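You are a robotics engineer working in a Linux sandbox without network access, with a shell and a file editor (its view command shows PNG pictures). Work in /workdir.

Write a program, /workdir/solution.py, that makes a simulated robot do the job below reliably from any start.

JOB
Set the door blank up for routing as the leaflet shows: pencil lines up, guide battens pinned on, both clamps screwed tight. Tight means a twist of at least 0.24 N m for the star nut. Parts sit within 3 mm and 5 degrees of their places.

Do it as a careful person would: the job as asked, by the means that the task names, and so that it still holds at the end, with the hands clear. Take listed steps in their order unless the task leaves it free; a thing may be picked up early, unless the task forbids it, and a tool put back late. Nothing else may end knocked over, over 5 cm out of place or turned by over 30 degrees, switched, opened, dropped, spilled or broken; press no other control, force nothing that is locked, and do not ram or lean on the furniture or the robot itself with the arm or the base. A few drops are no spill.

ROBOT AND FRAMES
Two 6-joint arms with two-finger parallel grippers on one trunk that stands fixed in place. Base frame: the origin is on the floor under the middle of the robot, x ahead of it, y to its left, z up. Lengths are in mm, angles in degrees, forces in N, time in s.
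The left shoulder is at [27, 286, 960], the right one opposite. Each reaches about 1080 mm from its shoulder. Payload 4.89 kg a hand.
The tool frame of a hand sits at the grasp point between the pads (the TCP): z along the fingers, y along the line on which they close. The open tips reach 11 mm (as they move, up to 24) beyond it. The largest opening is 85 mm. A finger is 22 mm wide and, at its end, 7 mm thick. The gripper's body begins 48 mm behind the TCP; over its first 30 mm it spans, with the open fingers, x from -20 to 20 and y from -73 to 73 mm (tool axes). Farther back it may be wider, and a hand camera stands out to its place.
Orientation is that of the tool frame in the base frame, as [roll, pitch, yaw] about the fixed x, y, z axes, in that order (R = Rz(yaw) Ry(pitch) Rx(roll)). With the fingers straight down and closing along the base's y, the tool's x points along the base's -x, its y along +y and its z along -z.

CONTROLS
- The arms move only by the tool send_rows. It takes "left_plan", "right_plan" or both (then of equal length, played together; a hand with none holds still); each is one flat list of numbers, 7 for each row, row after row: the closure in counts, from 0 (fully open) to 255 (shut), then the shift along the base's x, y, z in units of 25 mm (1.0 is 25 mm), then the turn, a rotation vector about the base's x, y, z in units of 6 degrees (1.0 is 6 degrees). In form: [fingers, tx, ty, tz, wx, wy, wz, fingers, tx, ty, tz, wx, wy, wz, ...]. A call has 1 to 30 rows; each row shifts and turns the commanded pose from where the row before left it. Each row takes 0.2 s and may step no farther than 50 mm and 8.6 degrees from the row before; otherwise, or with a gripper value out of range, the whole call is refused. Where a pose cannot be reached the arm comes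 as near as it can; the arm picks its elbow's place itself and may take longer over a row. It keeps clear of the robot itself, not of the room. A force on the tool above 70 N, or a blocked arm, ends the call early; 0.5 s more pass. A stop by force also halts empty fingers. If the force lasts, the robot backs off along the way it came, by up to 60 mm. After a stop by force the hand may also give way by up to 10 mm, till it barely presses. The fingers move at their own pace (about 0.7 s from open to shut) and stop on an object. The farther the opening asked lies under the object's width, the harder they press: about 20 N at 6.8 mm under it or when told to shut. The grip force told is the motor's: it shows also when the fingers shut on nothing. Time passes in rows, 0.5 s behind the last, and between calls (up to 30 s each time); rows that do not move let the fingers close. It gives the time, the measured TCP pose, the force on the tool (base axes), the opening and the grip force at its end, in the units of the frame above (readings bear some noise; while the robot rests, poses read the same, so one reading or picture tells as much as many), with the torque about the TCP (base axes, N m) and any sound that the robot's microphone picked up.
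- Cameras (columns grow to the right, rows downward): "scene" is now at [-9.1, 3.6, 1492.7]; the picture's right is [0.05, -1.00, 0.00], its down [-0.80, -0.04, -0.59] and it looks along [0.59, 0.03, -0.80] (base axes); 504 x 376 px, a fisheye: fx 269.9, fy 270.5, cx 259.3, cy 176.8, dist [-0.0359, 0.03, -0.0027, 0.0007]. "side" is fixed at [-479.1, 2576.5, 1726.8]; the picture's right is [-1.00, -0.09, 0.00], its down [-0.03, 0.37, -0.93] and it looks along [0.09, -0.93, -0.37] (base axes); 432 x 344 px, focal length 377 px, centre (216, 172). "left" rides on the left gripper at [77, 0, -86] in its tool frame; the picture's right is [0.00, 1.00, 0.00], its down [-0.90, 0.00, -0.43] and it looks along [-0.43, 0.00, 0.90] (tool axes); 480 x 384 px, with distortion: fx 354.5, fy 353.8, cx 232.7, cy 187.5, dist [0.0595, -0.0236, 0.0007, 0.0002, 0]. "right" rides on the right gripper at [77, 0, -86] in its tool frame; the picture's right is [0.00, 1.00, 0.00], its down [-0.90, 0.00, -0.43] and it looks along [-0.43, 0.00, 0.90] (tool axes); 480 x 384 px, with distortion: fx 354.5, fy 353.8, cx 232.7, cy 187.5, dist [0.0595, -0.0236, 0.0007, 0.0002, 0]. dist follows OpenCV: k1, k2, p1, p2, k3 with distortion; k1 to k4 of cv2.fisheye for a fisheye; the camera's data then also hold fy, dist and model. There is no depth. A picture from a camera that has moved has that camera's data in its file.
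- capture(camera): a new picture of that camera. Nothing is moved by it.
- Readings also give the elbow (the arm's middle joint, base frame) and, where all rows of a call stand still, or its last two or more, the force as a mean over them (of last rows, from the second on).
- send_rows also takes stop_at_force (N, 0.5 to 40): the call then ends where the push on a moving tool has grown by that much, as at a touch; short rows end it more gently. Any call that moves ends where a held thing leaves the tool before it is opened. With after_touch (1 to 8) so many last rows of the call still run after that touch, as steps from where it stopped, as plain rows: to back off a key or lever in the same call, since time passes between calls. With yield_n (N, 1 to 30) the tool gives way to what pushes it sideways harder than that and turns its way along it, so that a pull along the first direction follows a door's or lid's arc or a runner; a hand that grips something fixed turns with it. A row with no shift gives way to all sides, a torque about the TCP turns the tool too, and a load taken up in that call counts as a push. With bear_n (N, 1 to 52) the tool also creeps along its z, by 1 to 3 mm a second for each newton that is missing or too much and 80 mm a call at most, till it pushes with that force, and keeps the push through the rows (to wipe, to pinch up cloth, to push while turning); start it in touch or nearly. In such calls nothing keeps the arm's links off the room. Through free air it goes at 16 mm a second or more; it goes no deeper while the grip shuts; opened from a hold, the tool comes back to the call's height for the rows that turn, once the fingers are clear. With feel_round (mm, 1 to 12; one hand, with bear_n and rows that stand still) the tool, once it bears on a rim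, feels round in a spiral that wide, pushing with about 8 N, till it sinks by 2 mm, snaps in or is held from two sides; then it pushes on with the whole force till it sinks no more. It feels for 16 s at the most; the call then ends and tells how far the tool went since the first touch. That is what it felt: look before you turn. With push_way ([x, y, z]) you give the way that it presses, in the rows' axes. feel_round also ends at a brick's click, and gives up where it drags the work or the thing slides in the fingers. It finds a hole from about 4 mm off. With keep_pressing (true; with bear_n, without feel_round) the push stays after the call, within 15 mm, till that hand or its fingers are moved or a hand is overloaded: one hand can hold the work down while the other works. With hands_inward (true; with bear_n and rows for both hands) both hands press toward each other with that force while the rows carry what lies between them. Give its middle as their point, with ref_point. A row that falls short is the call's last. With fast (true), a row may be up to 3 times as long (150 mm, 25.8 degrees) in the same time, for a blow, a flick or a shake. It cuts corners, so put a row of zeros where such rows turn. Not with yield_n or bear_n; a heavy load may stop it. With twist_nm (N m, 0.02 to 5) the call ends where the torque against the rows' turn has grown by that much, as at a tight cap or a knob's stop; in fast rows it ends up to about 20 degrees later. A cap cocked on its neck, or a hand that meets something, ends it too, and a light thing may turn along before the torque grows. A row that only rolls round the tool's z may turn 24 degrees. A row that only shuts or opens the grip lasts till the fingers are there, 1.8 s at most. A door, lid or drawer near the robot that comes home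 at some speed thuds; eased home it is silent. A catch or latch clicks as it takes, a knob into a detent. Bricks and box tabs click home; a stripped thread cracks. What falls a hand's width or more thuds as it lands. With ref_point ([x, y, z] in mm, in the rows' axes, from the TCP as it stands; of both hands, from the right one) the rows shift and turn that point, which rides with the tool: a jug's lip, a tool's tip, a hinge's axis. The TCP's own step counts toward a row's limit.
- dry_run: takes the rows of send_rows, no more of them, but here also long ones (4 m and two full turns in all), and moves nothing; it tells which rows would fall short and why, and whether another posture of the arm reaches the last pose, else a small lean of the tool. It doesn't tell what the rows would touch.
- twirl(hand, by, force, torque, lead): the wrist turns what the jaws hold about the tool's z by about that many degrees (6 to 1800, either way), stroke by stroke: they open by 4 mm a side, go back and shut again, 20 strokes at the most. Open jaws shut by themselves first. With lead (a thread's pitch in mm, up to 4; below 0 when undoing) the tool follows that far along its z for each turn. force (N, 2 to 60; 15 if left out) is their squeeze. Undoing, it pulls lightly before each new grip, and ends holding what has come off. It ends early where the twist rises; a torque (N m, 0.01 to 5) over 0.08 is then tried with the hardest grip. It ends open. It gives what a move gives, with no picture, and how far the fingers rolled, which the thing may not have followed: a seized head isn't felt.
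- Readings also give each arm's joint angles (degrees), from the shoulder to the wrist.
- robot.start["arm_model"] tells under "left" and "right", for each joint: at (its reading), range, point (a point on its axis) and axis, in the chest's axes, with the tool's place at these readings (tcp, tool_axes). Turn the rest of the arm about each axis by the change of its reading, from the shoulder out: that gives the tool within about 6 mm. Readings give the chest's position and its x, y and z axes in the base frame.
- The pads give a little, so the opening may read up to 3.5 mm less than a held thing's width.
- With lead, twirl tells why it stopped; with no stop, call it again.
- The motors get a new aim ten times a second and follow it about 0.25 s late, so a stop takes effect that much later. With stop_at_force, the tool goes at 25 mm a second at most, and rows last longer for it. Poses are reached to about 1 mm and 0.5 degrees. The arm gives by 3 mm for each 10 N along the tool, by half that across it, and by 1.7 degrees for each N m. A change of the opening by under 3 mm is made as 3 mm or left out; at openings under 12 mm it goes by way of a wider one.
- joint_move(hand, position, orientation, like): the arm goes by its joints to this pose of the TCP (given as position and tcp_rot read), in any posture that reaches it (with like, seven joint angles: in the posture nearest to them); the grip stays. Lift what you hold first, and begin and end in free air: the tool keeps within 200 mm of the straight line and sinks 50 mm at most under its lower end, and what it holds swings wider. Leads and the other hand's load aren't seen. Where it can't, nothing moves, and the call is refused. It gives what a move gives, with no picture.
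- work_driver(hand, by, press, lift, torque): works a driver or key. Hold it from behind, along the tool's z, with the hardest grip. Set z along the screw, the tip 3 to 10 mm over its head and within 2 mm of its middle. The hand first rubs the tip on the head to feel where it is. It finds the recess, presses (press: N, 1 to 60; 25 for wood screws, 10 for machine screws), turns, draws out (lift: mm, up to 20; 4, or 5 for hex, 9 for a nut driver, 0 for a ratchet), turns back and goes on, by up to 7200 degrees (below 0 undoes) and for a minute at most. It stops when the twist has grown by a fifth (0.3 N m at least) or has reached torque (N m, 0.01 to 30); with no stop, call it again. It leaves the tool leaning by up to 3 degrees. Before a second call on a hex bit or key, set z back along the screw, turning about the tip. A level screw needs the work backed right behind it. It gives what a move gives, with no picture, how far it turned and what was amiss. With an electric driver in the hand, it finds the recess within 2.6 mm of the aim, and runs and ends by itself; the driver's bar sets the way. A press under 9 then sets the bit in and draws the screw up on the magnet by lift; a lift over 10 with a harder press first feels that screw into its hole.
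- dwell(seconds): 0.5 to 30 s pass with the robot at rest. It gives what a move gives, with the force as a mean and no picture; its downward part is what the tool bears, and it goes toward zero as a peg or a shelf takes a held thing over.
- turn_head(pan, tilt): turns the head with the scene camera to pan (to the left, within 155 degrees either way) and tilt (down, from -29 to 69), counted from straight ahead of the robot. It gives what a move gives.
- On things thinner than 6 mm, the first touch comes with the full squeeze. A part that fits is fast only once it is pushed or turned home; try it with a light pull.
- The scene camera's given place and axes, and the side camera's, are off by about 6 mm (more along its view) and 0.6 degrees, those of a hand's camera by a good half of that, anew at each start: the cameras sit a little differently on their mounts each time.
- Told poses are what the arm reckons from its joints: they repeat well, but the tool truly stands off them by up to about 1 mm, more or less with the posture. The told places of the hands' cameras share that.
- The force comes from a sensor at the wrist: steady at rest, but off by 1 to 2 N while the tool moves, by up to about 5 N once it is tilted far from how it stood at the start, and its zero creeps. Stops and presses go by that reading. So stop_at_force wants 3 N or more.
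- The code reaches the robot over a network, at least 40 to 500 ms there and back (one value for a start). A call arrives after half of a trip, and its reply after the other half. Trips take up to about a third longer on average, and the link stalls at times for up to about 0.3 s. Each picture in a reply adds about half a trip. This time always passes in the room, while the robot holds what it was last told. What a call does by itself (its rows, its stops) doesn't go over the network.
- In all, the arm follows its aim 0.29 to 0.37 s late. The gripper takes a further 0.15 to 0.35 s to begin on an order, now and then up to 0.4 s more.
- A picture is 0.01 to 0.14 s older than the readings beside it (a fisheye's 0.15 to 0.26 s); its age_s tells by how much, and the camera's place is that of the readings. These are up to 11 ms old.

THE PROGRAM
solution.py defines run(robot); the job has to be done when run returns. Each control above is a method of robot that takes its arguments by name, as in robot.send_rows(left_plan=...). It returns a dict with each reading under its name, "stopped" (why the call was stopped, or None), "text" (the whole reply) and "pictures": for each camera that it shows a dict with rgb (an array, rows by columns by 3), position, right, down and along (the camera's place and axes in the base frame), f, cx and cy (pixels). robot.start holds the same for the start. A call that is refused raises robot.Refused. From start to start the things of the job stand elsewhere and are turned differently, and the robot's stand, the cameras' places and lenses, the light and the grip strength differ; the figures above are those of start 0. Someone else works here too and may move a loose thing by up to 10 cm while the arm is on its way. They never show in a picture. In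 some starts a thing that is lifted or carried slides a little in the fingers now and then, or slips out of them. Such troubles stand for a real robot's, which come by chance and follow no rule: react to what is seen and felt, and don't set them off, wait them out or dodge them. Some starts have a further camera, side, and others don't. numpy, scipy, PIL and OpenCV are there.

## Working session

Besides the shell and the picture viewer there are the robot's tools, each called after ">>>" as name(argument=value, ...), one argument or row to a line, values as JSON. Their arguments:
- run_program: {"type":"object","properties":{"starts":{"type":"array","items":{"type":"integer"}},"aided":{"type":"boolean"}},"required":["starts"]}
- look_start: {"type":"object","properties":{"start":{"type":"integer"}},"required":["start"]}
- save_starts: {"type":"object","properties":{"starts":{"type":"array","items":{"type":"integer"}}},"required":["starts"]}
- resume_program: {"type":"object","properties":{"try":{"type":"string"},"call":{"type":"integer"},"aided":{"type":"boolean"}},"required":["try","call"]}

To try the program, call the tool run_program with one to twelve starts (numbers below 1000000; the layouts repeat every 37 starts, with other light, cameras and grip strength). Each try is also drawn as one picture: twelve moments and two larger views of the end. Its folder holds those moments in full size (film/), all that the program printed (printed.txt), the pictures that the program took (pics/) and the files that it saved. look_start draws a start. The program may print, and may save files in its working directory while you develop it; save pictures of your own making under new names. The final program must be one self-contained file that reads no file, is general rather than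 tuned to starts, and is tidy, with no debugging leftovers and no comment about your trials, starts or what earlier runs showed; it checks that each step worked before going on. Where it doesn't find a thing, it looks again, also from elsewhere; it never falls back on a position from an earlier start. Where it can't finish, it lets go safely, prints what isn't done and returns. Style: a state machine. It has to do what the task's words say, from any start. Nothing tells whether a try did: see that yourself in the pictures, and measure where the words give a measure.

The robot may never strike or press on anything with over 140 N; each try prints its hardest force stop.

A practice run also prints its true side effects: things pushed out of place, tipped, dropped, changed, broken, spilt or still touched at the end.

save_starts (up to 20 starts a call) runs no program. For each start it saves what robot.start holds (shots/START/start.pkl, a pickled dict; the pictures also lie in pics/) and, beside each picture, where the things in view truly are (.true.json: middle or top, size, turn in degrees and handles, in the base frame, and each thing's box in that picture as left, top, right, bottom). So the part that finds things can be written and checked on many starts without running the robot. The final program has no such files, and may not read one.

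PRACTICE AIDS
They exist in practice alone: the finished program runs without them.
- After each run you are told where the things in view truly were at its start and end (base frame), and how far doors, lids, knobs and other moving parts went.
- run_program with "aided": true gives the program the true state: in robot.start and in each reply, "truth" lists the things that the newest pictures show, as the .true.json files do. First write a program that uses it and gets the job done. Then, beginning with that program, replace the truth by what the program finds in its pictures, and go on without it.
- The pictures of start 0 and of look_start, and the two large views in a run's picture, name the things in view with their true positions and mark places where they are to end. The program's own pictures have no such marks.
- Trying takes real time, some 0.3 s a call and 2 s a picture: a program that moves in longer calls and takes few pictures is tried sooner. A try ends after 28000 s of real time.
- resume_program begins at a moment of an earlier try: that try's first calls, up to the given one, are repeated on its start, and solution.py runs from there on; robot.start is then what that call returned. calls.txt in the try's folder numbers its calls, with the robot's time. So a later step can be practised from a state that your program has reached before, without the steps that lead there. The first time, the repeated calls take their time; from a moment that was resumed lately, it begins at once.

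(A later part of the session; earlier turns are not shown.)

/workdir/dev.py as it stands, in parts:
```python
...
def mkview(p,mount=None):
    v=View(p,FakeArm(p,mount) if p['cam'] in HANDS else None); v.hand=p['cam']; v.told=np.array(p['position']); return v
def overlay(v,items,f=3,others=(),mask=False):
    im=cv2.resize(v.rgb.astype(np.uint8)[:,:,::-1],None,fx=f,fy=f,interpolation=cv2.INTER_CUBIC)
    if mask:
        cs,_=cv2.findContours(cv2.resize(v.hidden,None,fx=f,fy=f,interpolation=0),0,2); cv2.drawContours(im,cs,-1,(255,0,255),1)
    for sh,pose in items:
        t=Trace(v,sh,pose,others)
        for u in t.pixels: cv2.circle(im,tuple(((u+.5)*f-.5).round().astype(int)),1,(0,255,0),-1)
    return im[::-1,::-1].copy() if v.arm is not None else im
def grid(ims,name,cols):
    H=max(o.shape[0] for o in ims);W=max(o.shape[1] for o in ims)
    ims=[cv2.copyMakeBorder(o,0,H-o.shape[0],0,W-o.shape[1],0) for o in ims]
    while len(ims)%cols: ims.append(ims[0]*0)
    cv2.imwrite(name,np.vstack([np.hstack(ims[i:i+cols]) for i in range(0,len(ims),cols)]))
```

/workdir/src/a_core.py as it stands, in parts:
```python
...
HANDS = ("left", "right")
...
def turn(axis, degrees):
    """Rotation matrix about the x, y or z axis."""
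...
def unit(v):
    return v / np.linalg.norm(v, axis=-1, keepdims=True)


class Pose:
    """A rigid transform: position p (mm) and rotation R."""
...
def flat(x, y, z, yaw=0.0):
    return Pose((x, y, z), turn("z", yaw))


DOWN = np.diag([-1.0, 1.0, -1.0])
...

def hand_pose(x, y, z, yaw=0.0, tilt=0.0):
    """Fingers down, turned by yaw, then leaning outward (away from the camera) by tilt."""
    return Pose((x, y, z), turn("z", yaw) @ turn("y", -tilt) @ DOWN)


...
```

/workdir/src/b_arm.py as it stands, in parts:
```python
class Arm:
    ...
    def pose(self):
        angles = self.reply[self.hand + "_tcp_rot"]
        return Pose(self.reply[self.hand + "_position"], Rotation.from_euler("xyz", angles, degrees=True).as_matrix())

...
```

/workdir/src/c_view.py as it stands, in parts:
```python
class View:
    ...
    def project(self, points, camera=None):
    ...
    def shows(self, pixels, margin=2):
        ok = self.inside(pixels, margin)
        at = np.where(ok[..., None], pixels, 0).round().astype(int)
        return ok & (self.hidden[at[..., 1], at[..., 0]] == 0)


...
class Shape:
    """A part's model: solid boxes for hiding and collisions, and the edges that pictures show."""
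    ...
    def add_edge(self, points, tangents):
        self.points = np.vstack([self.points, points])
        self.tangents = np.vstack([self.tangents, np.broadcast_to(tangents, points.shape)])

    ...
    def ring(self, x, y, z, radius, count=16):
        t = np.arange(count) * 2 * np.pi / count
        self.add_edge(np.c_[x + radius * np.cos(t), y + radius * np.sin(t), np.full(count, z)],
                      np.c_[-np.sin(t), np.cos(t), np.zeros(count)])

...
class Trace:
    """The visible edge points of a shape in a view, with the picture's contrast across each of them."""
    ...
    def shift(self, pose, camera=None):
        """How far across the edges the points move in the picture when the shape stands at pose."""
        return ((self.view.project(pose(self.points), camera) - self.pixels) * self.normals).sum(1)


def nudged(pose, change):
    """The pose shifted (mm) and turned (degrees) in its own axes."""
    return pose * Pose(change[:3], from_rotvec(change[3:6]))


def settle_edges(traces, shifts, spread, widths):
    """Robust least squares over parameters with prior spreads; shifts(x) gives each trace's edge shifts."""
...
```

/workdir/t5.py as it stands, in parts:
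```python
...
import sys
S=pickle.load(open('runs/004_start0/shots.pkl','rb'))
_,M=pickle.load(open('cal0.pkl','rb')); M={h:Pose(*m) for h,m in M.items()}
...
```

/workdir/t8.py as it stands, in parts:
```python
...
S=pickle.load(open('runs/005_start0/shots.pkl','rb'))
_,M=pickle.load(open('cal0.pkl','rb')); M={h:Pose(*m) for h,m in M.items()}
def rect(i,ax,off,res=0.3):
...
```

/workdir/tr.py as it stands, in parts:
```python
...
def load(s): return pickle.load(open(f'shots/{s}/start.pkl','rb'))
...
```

View /workdir/v/a.png

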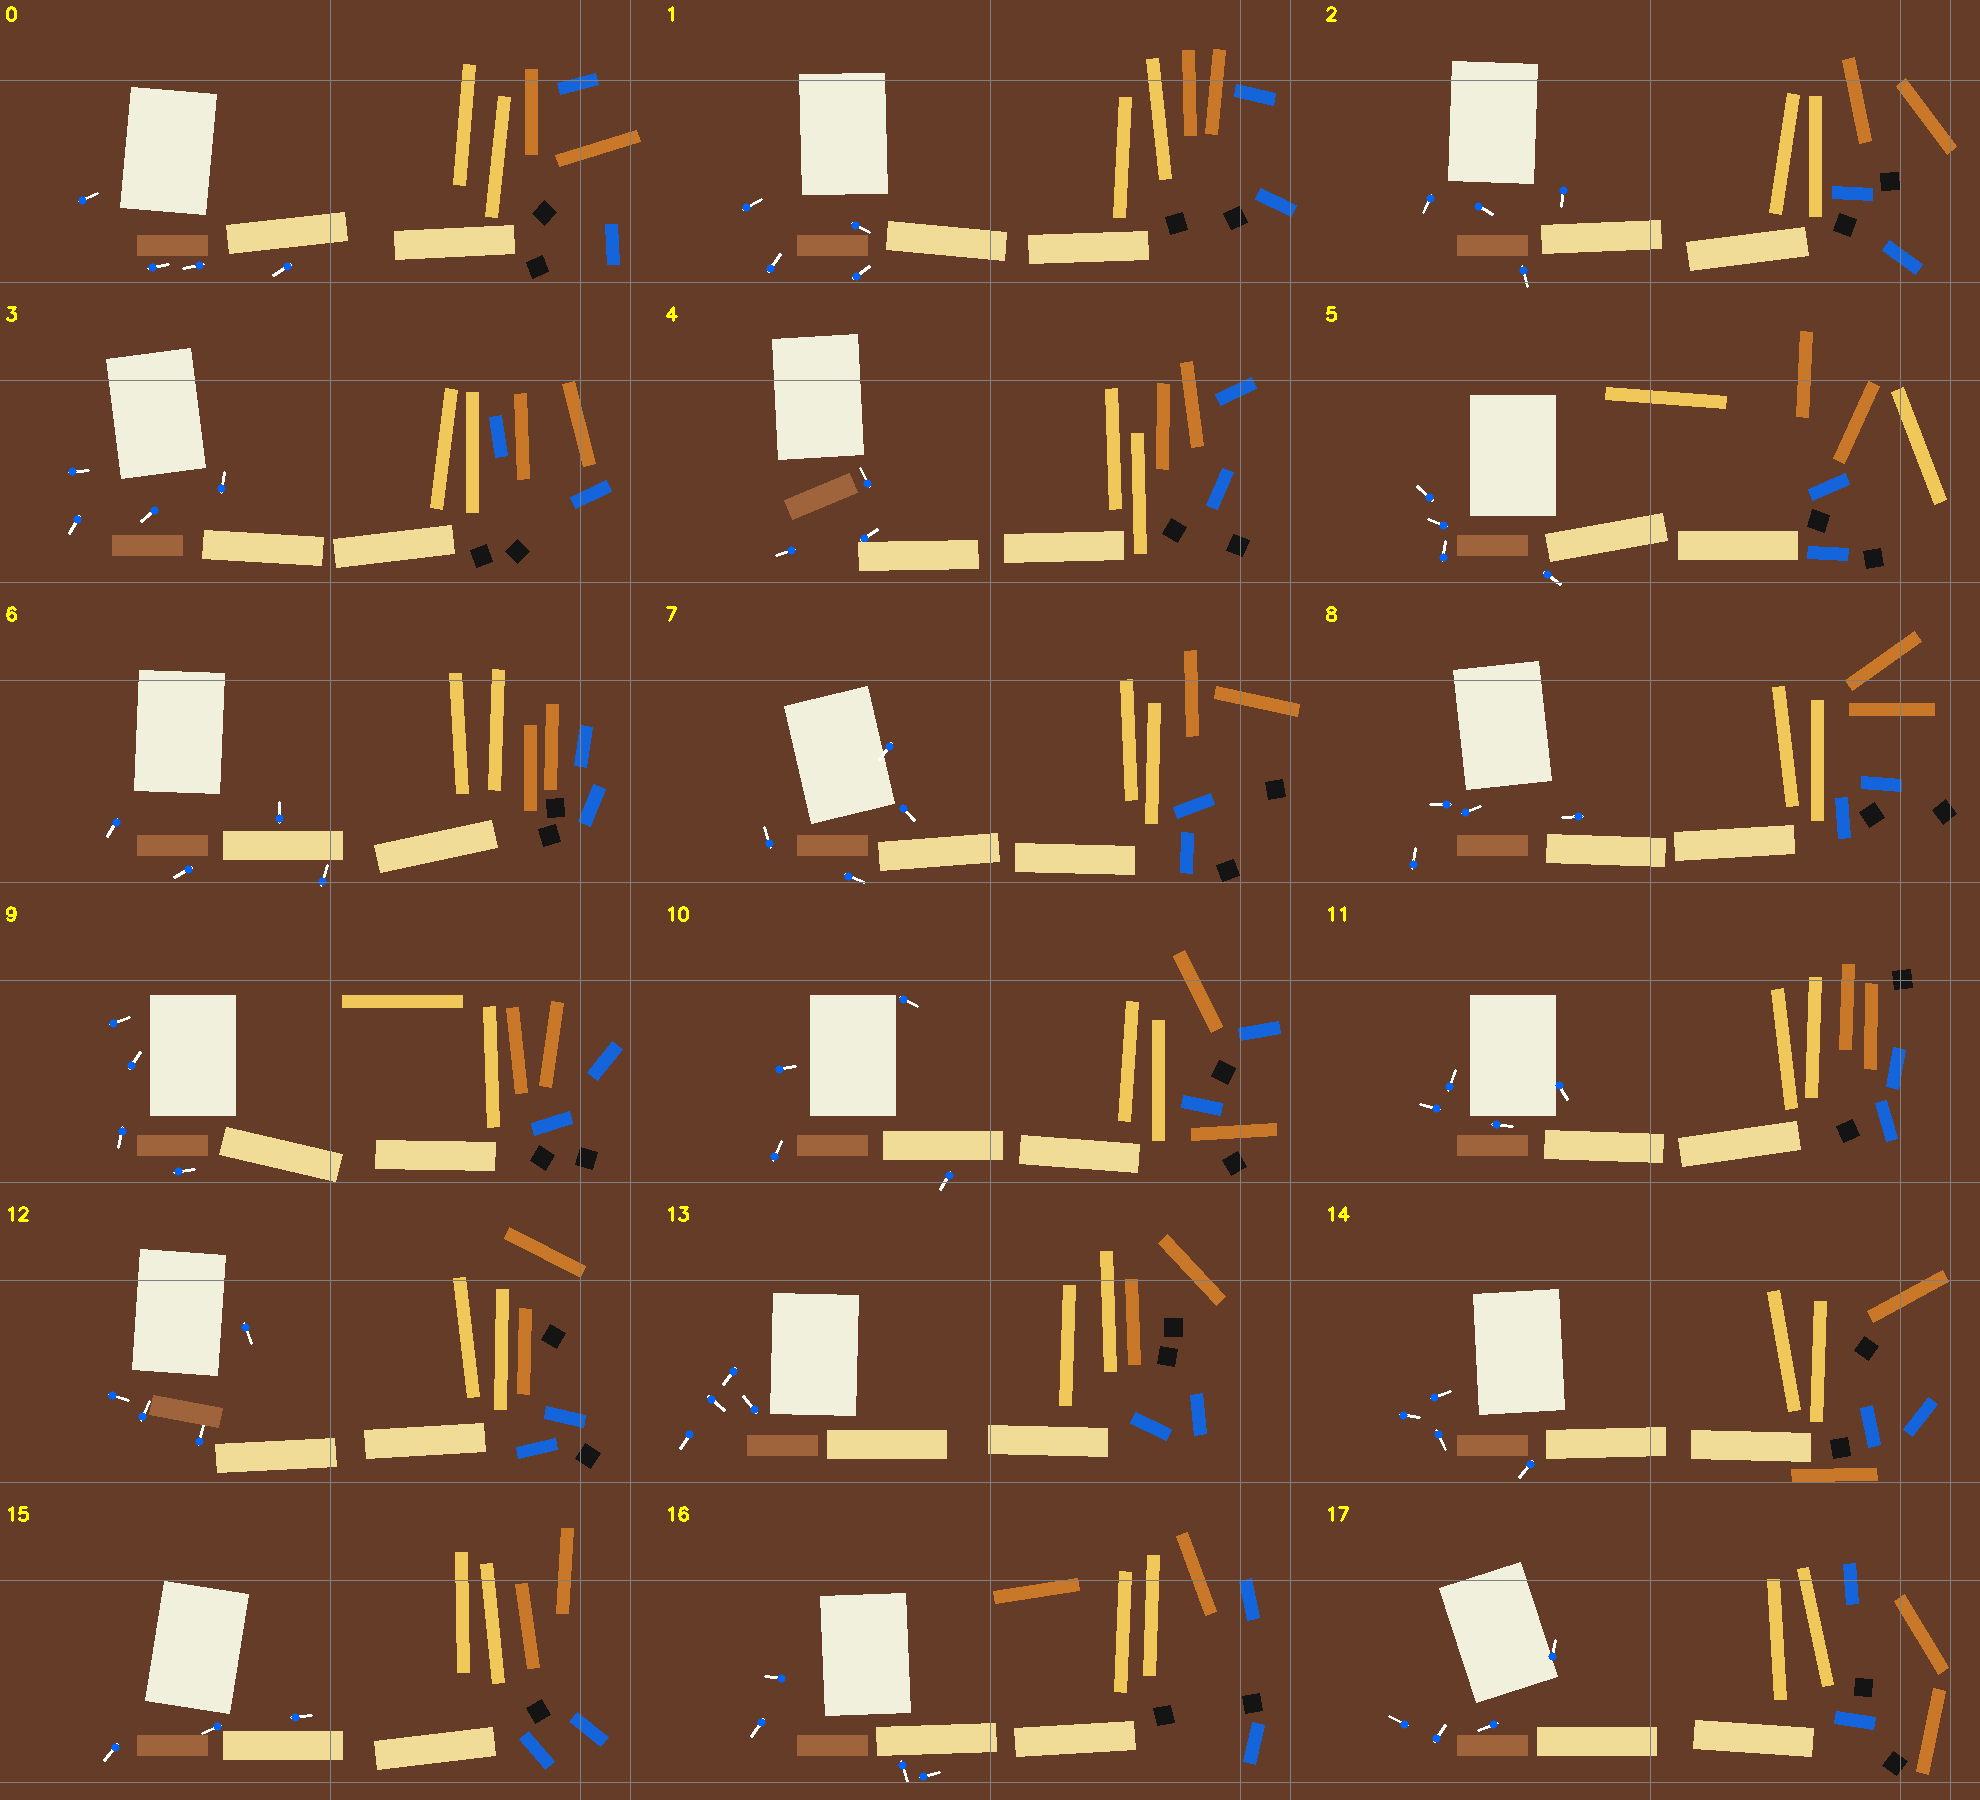

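View /workdir/v/b.png

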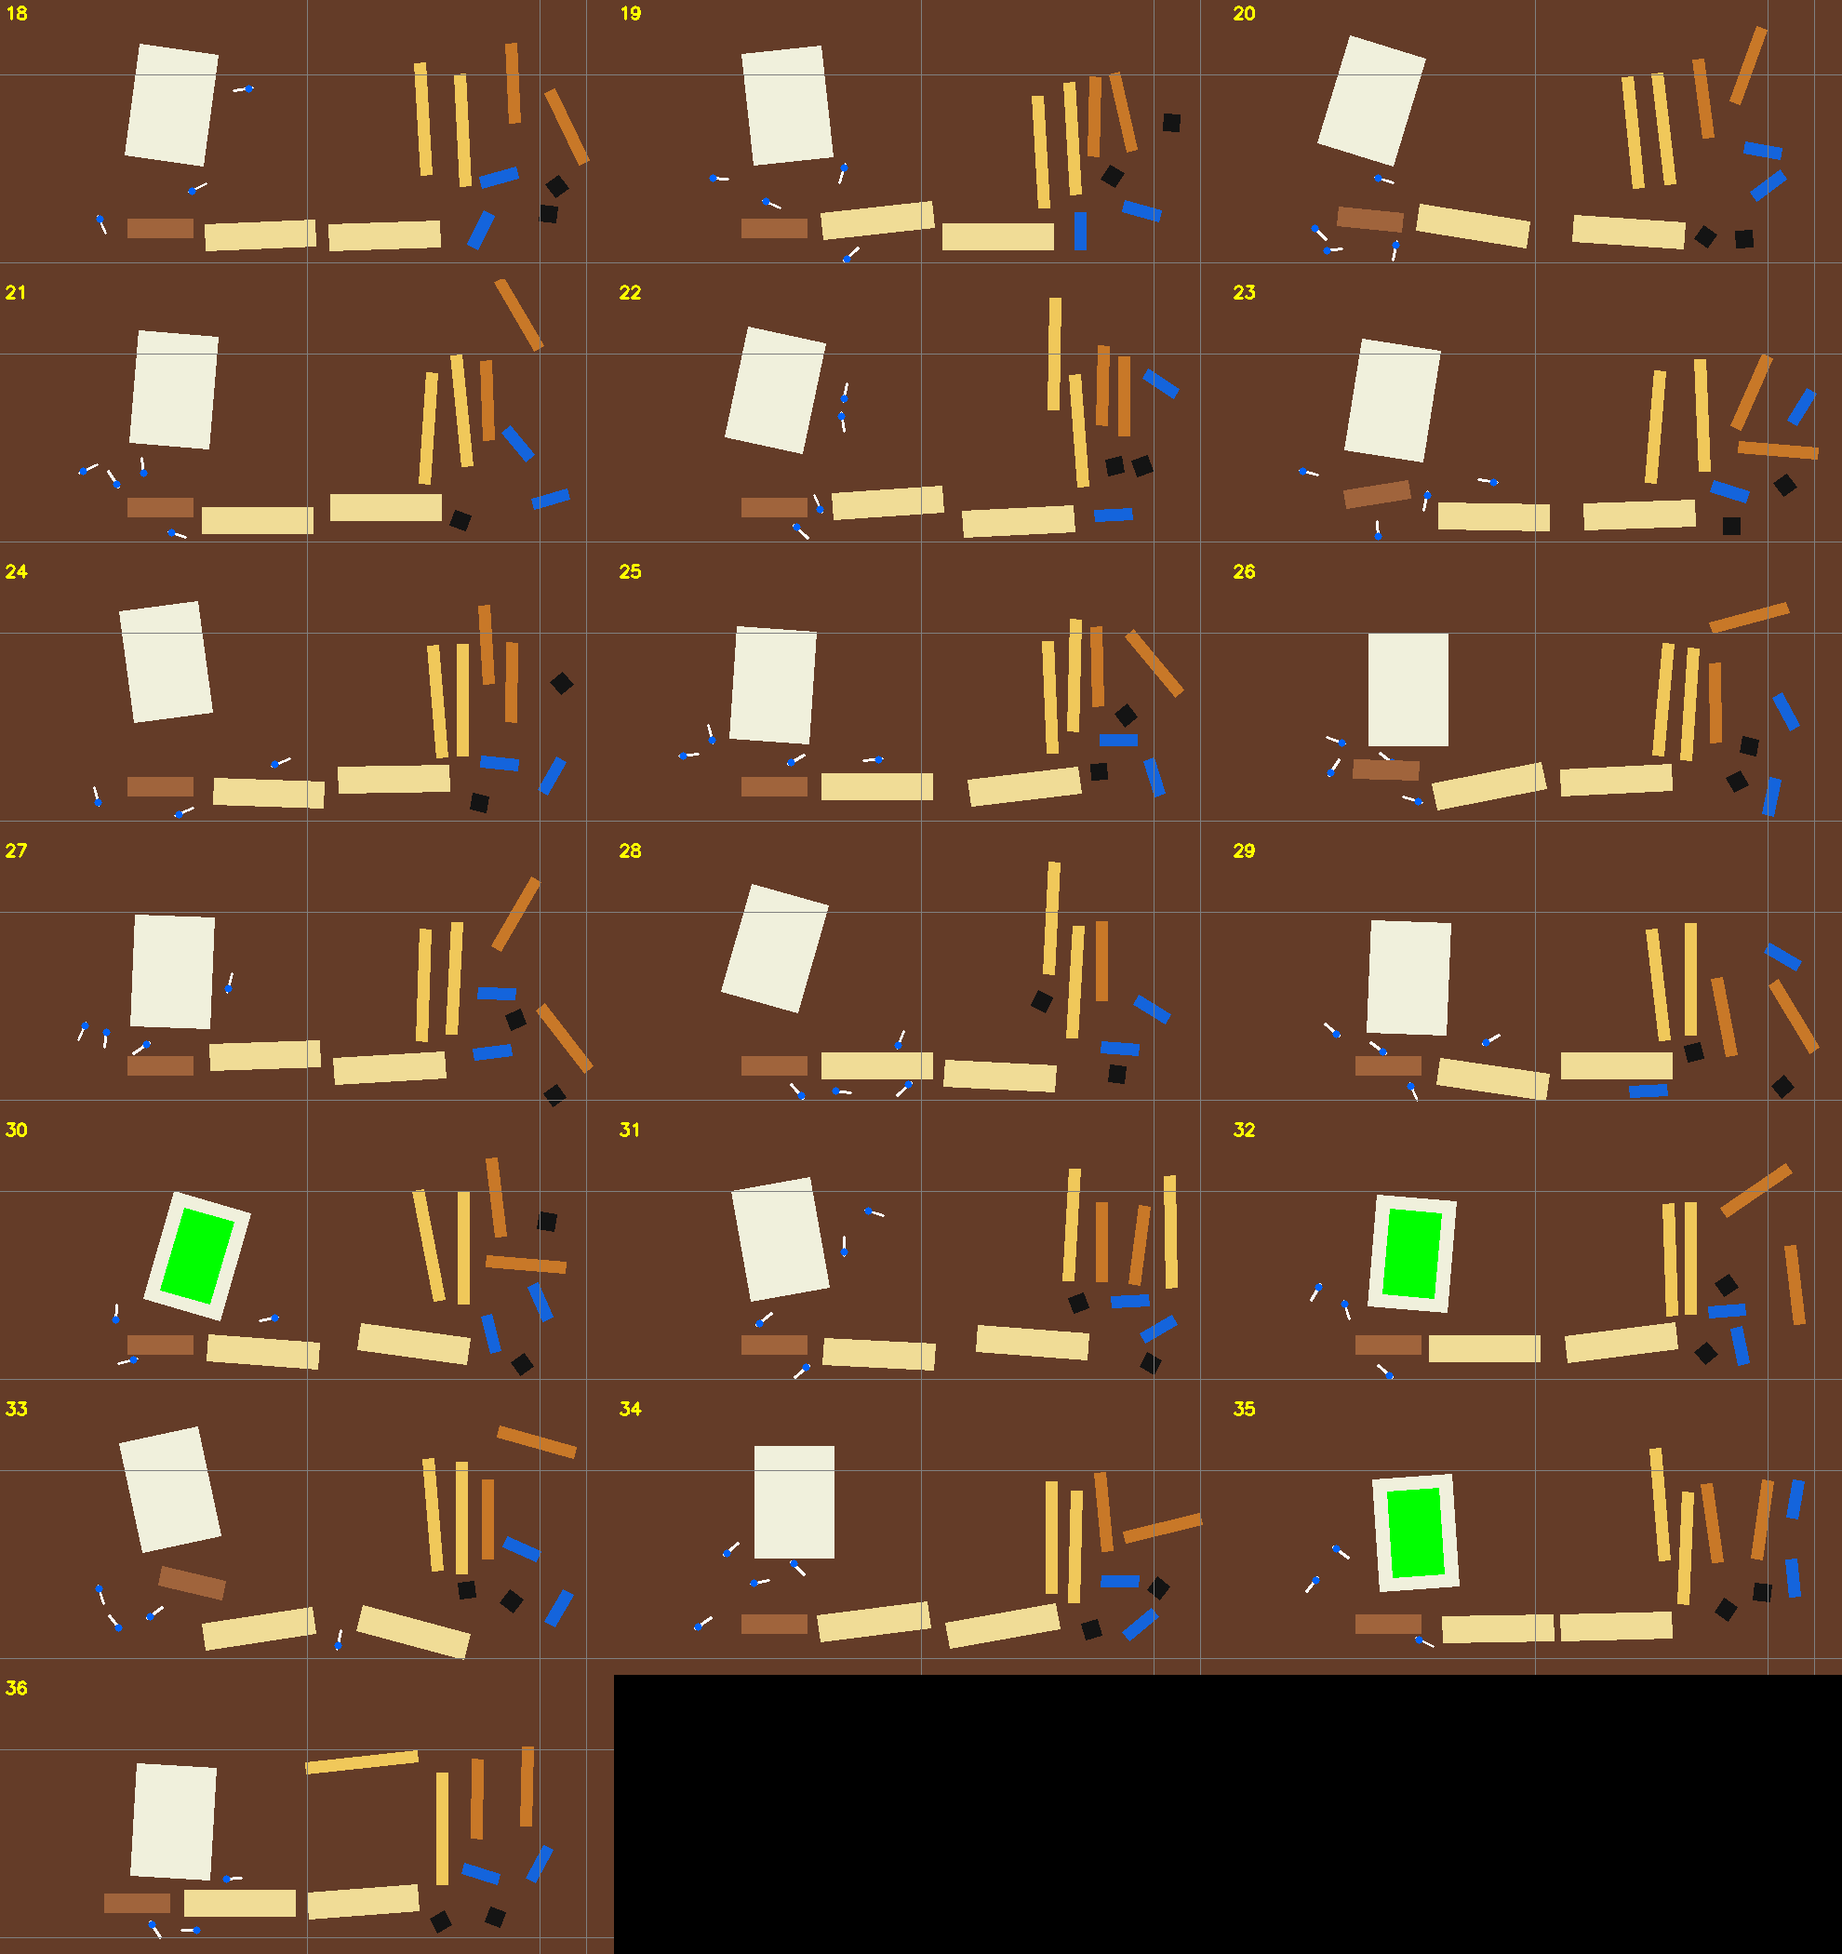

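```bash
cd /workdir && grep -n "held\|after" runs/005_start0/printed.txt | head; cat > t10.py <<'EOF'
exec(open('dev.py').read())
S=pickle.load(open('runs/004_start0/shots.pkl','rb'))
print([(i,s['tag']) for i,s in enumerate(S)])
_,M=pickle.load(open('cal0.pkl','rb')); M={h:Pose(*m) for h,m in M.items()}
def crops(P,n,half=32):
    L=[]
    for i,s in enumerate(S):
        if s['cam'] not in HANDS: continue
        v=mkview(s,M[s['cam']]); u=v.project(np.array([P],float))[0]; d=np.linalg.norm(v.camera.p-P); r=half*354/d
        if v.shows(u[None],r*.6)[0]: L.append((d,i,u,r,v))
    out=[]
    for d,i,u,r,v in sorted(L,key=lambda a:a[0])[:n]:
        A=np.array([[-r/190,0,u[0]+r],[0,-r/190,u[1]+r]]); im=cv2.warpAffine(v.rgb,A,(380,380),flags=cv2.INTER_CUBIC|cv2.WARP_INVERSE_MAP)
        im=(255*(np.clip(im,0,255)/255.)**.6).astype(np.uint8)[:,:,::-1].copy(); cv2.putText(im,'%d d%d'%(i,d),(5,20),0,.6,(0,255,255),2); out.append(im)
    return out
grid(crops(np.array([840+80,-40-115,785]),2)+crops(np.array([840-80,-40-115,785]),2)+crops(np.array([840,-40-146,815]),2,25)+crops(np.array([734,-429,752]),2,25)+crops(np.array([626,-415,752]),2,25)+crops(np.array([627,273,747]),2,25),'v/a.png',4)
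EOF
python3 t10.py
```

```text
36:6 held right aim (936.0, -402.0, 768.0; yaw 180.0, lean 10.0) err [0.9 0.1 0.4] [0.3  0.1  0.25] cam [ 77.45  -0.33 -86.71] 24.0 [ 0.4 -1.2  1. ] [0.17 0.1  0.04]
37:7 held right aim (936.0, -402.0, 810.0; yaw 180.0, lean 10.0) err [ 0.8 -0.2  0.1] [0.3  0.1  0.25] cam [ 77.27  -0.03 -86.58] 24.0 [-0.1 -0.9 -0.6] [ 0.13 -0.01  0.02]
39:8 after right aim (900.0, -402.0, 860.0; yaw 180.0, lean 10.0) err [ 0.5 -0.2 -0.1] [0.3  0.1  0.25] cam [ 77.2   -0.03 -86.97] 36.4 [ 0.6 -0.5  1.2] [0.08 0.13 0.01]
[(0, 'jig'), (1, 'jig'), (2, 'jig'), (3, 'jig'), (4, 'jig'), (5, 'jig'), (6, 'jig'), (7, 'jig'), (8, 'fingers'), (9, 'fingers'), (10, 'fingers'), (11, 'fingers'), (12, 'fingers'), (13, 'fingers'), (14, 'part'), (15, 'part'), (16, 'part'), (17, 'part'), (18, 'part'), (19, 'part'), (20, 'part'), (21, 'part'), (22, 'part'), (23, 'part'), (24, 'jig'), (25, 'jig'), (26, 'jig'), (27, 'jig'), (28, 'jig'), (29, 'fingers'), (30, 'fingers'), (31, 'fingers'), (32, 'fingers'), (33, 'fingers'), (34, 'fingers'), (35, 'part'), (36, 'part'), (37, 'part'), (38, 'part'), (39, 'part'), (40, 'part'), (41, 'part'), (42, 'part')]
```

View /workdir/v/a.png

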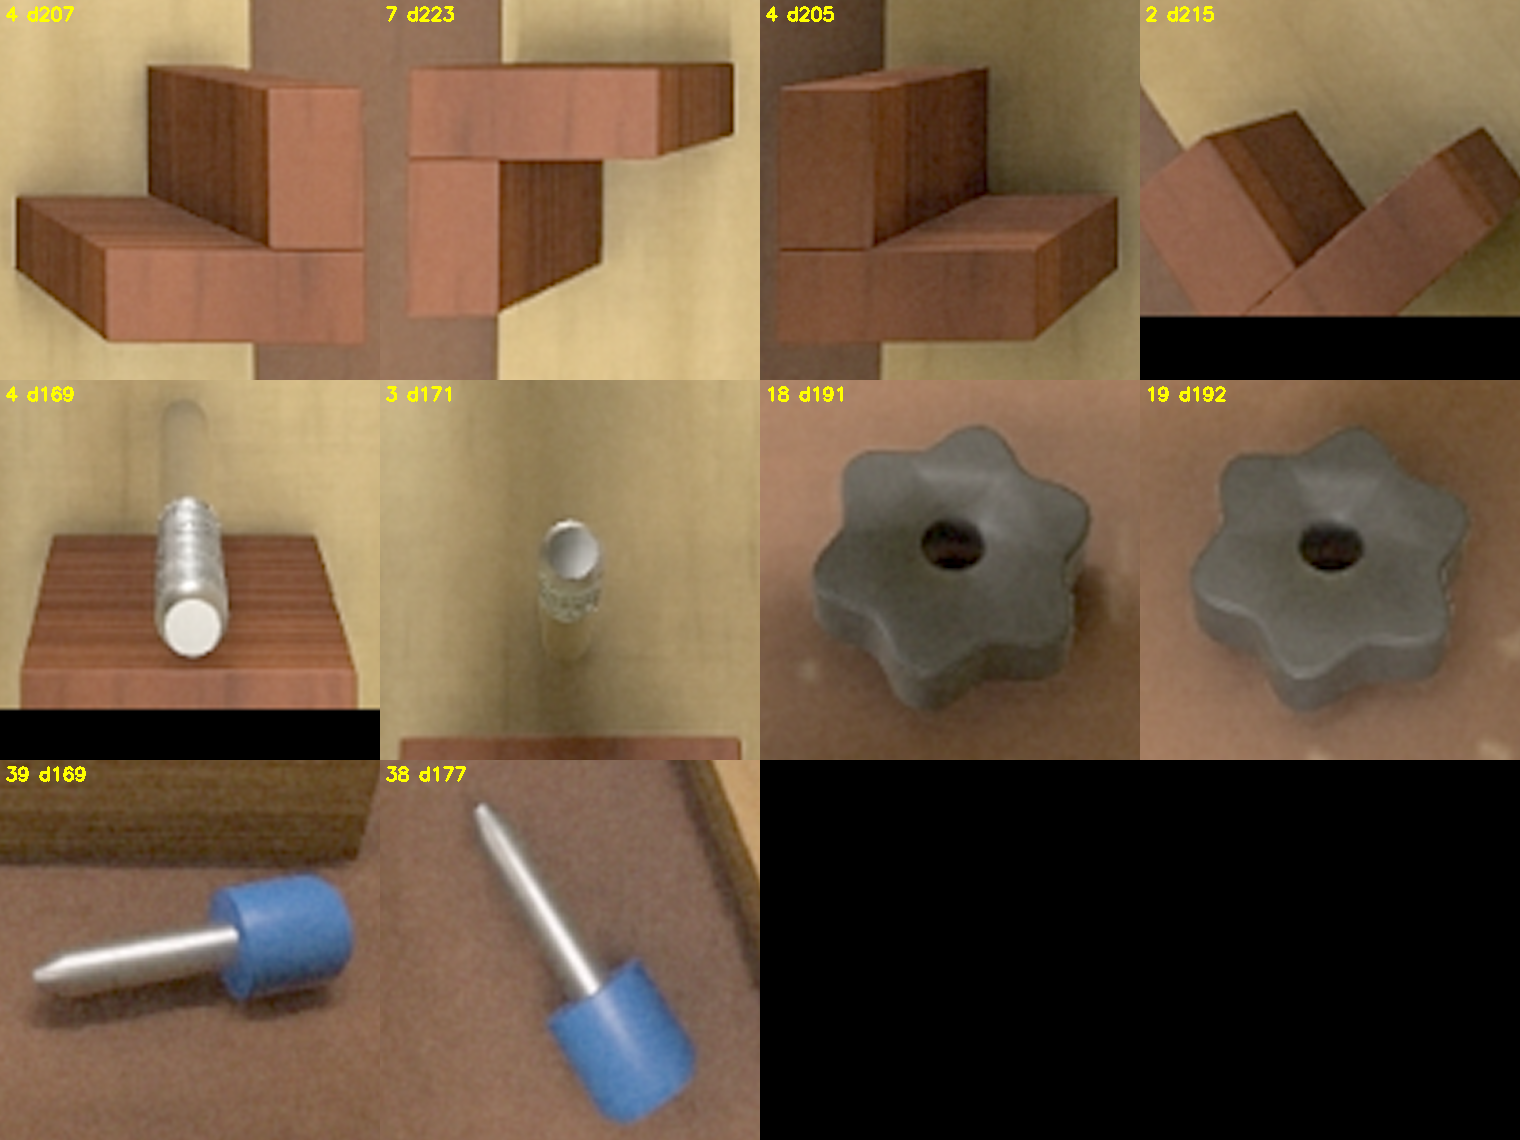

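```bash
cd /workdir && python3 -c "
import pickle;print({k:round(float(v),2) for k,v in pickle.load(open('cal0.pkl','rb'))[0].items()})"
python3 - <<'EOF'
import re
s=open('/workdir/src/a_core.py').read()
s=s.replace('''def hand_pose(x, y, z, yaw=0.0, tilt=0.0):
    """Fingers down, turned by yaw, then leaning outward (away from the camera) by tilt."""
    return Pose((x, y, z), turn("z", yaw) @ turn("y", -tilt) @ DOWN)
''','''def hand_pose(point, yaw=0.0, tilt=0.0, skew=0.0):
    """Fingers down, turned by yaw, leaning away from the camera by tilt and along the closing line by skew."""
    return Pose(point, turn("z", yaw) @ turn("y", -tilt) @ turn("x", skew) @ DOWN)


def stance(tool):
    """Yaw, tilt and skew of a tool pose."""
    return Rotation.from_matrix(tool.R @ DOWN).as_euler("ZYX", degrees=True) * [1, -1, 1]
''')
open('/workdir/src/a_core.py','w').write(s)
EOF
cat > t11.py <<'EOF'
exec(open('dev.py').read())
S=pickle.load(open('runs/004_start0/shots.pkl','rb'))
_,M=pickle.load(open('cal0.pkl','rb')); M={h:Pose(*m) for h,m in M.items()}
V={i:mkview(S[i],M[S[i]['cam']]) for i in range(14,43)}
def nut(g):
    s=Shape(); t=np.arange(72)*2*np.pi/72
    r=g['r']+g['a']*np.cos(6*t)+g['b']*np.cos(12*t); P=np.c_[r*np.cos(t),r*np.sin(t),t*0+g['top']]
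    s.add_edge(P,unit(np.roll(P,-1,0)-np.roll(P,1,0))); s.ring(0,0,g['hz'],g['hr'],24); return s
def pin(g):
    s=Shape(); s.rods+=[(0,0,1,11,7.0),(0,0,-20,-1,3.0)]; return s
def fit(fn,D,pose,views,name,sp):
    keys=list(D)
    for reach,widths in ((6,(3,2)),(5,(2,1,1)),(3,(1,.7,.5))):
        sh=fn(D); tr=[Trace(V[i],sh,pose,reach=reach) for i in views]; tr=[t for t in tr if t.count]
        sel=[[np.flatnonzero((sh.points==p).all(1))[0] for p in t.points] for t in tr]
        def shifts(x):
            s=fn({k:D[k]+x[6+i] for i,k in enumerate(keys)}); out=[]
            for t,q in zip(tr,sel): t.points=s.points[q]; out.append(t.shift(nudged(pose,x)))
            return out
        x,w,miss,doubt=settle_edges(tr,shifts,sp+[1]*len(keys),widths); pose=nudged(pose,x)
        for i,k in enumerate(keys): D[k]+=x[6+i]
    print(name,pose,{k:round(float(v),2) for k,v in D.items()},w.mean(),np.sqrt((w*miss**2).sum()/w.sum()),[t.count for t in tr]); return pose
out=[]
for yaw in (-133,-103):
    D=dict(r=16,a=2,b=0,top=19.5,hz=15,hr=4); p=fit(nut,D,flat(734,-429,740,yaw),range(14,24),'nut',[1,1,0,0,0,10])
    for i in (18,20):
        im=overlay(V[i],[(nut(D),p)],4)[::-1,::-1]; u=(V[i].project(p([[0,0,15]]))[0]*4).astype(int); out.append(im[max(0,u[1]-200):u[1]+200,max(0,u[0]-200):u[0]+200])
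grid(out,'v/a.png',4)
EOF
python3 t11.py
```

```text
{'bx': 103.74, 'by': 194.74, 'ix': 85.81, 'iy': 120.78, 'th': 13.05, 'lx': 63.14, 'ly': 98.11, 'sh': 41.49, 'hy0': 164.18, 'hy1': 185.74, 'hx': 21.91, 'hh': 45.81, 'sy': 145.98, 'sr': 3.95, 'st': 73.83, 'dx': 56.6, 'dy': 70.12, 'dr': 4.55, 'dh': 8.67, 'cx': 88.2, 'cy': 180.14, 'cr': 3.44, 'ft': -1.71, 'fw': 9.64, 'fi': -0.53, 'fo': 7.68}
nut (734.1, -429.0, 740.0; yaw -133.0, lean 0.0) {'r': 16.24, 'a': 1.91, 'b': 0.1, 'top': 19.13, 'hz': 18.81, 'hr': 3.8} 0.94918036 0.4276972027101725 [96, 96, 96, 89, 96]
nut (734.1, -429.1, 740.0; yaw -102.9, lean 0.0) {'r': 16.29, 'a': -1.88, 'b': 0.08, 'top': 19.15, 'hz': 18.85, 'hr': 3.81} 0.9471883 0.41348013648613496 [96, 96, 96, 89, 96]
```

View /workdir/v/a.png

```text
read_image /workdir/v/a.png failed: ret.returncode=1, ret.stderr=b'convert: the picture is 7460x400 pixels; each side may be at most 4096\n'
```

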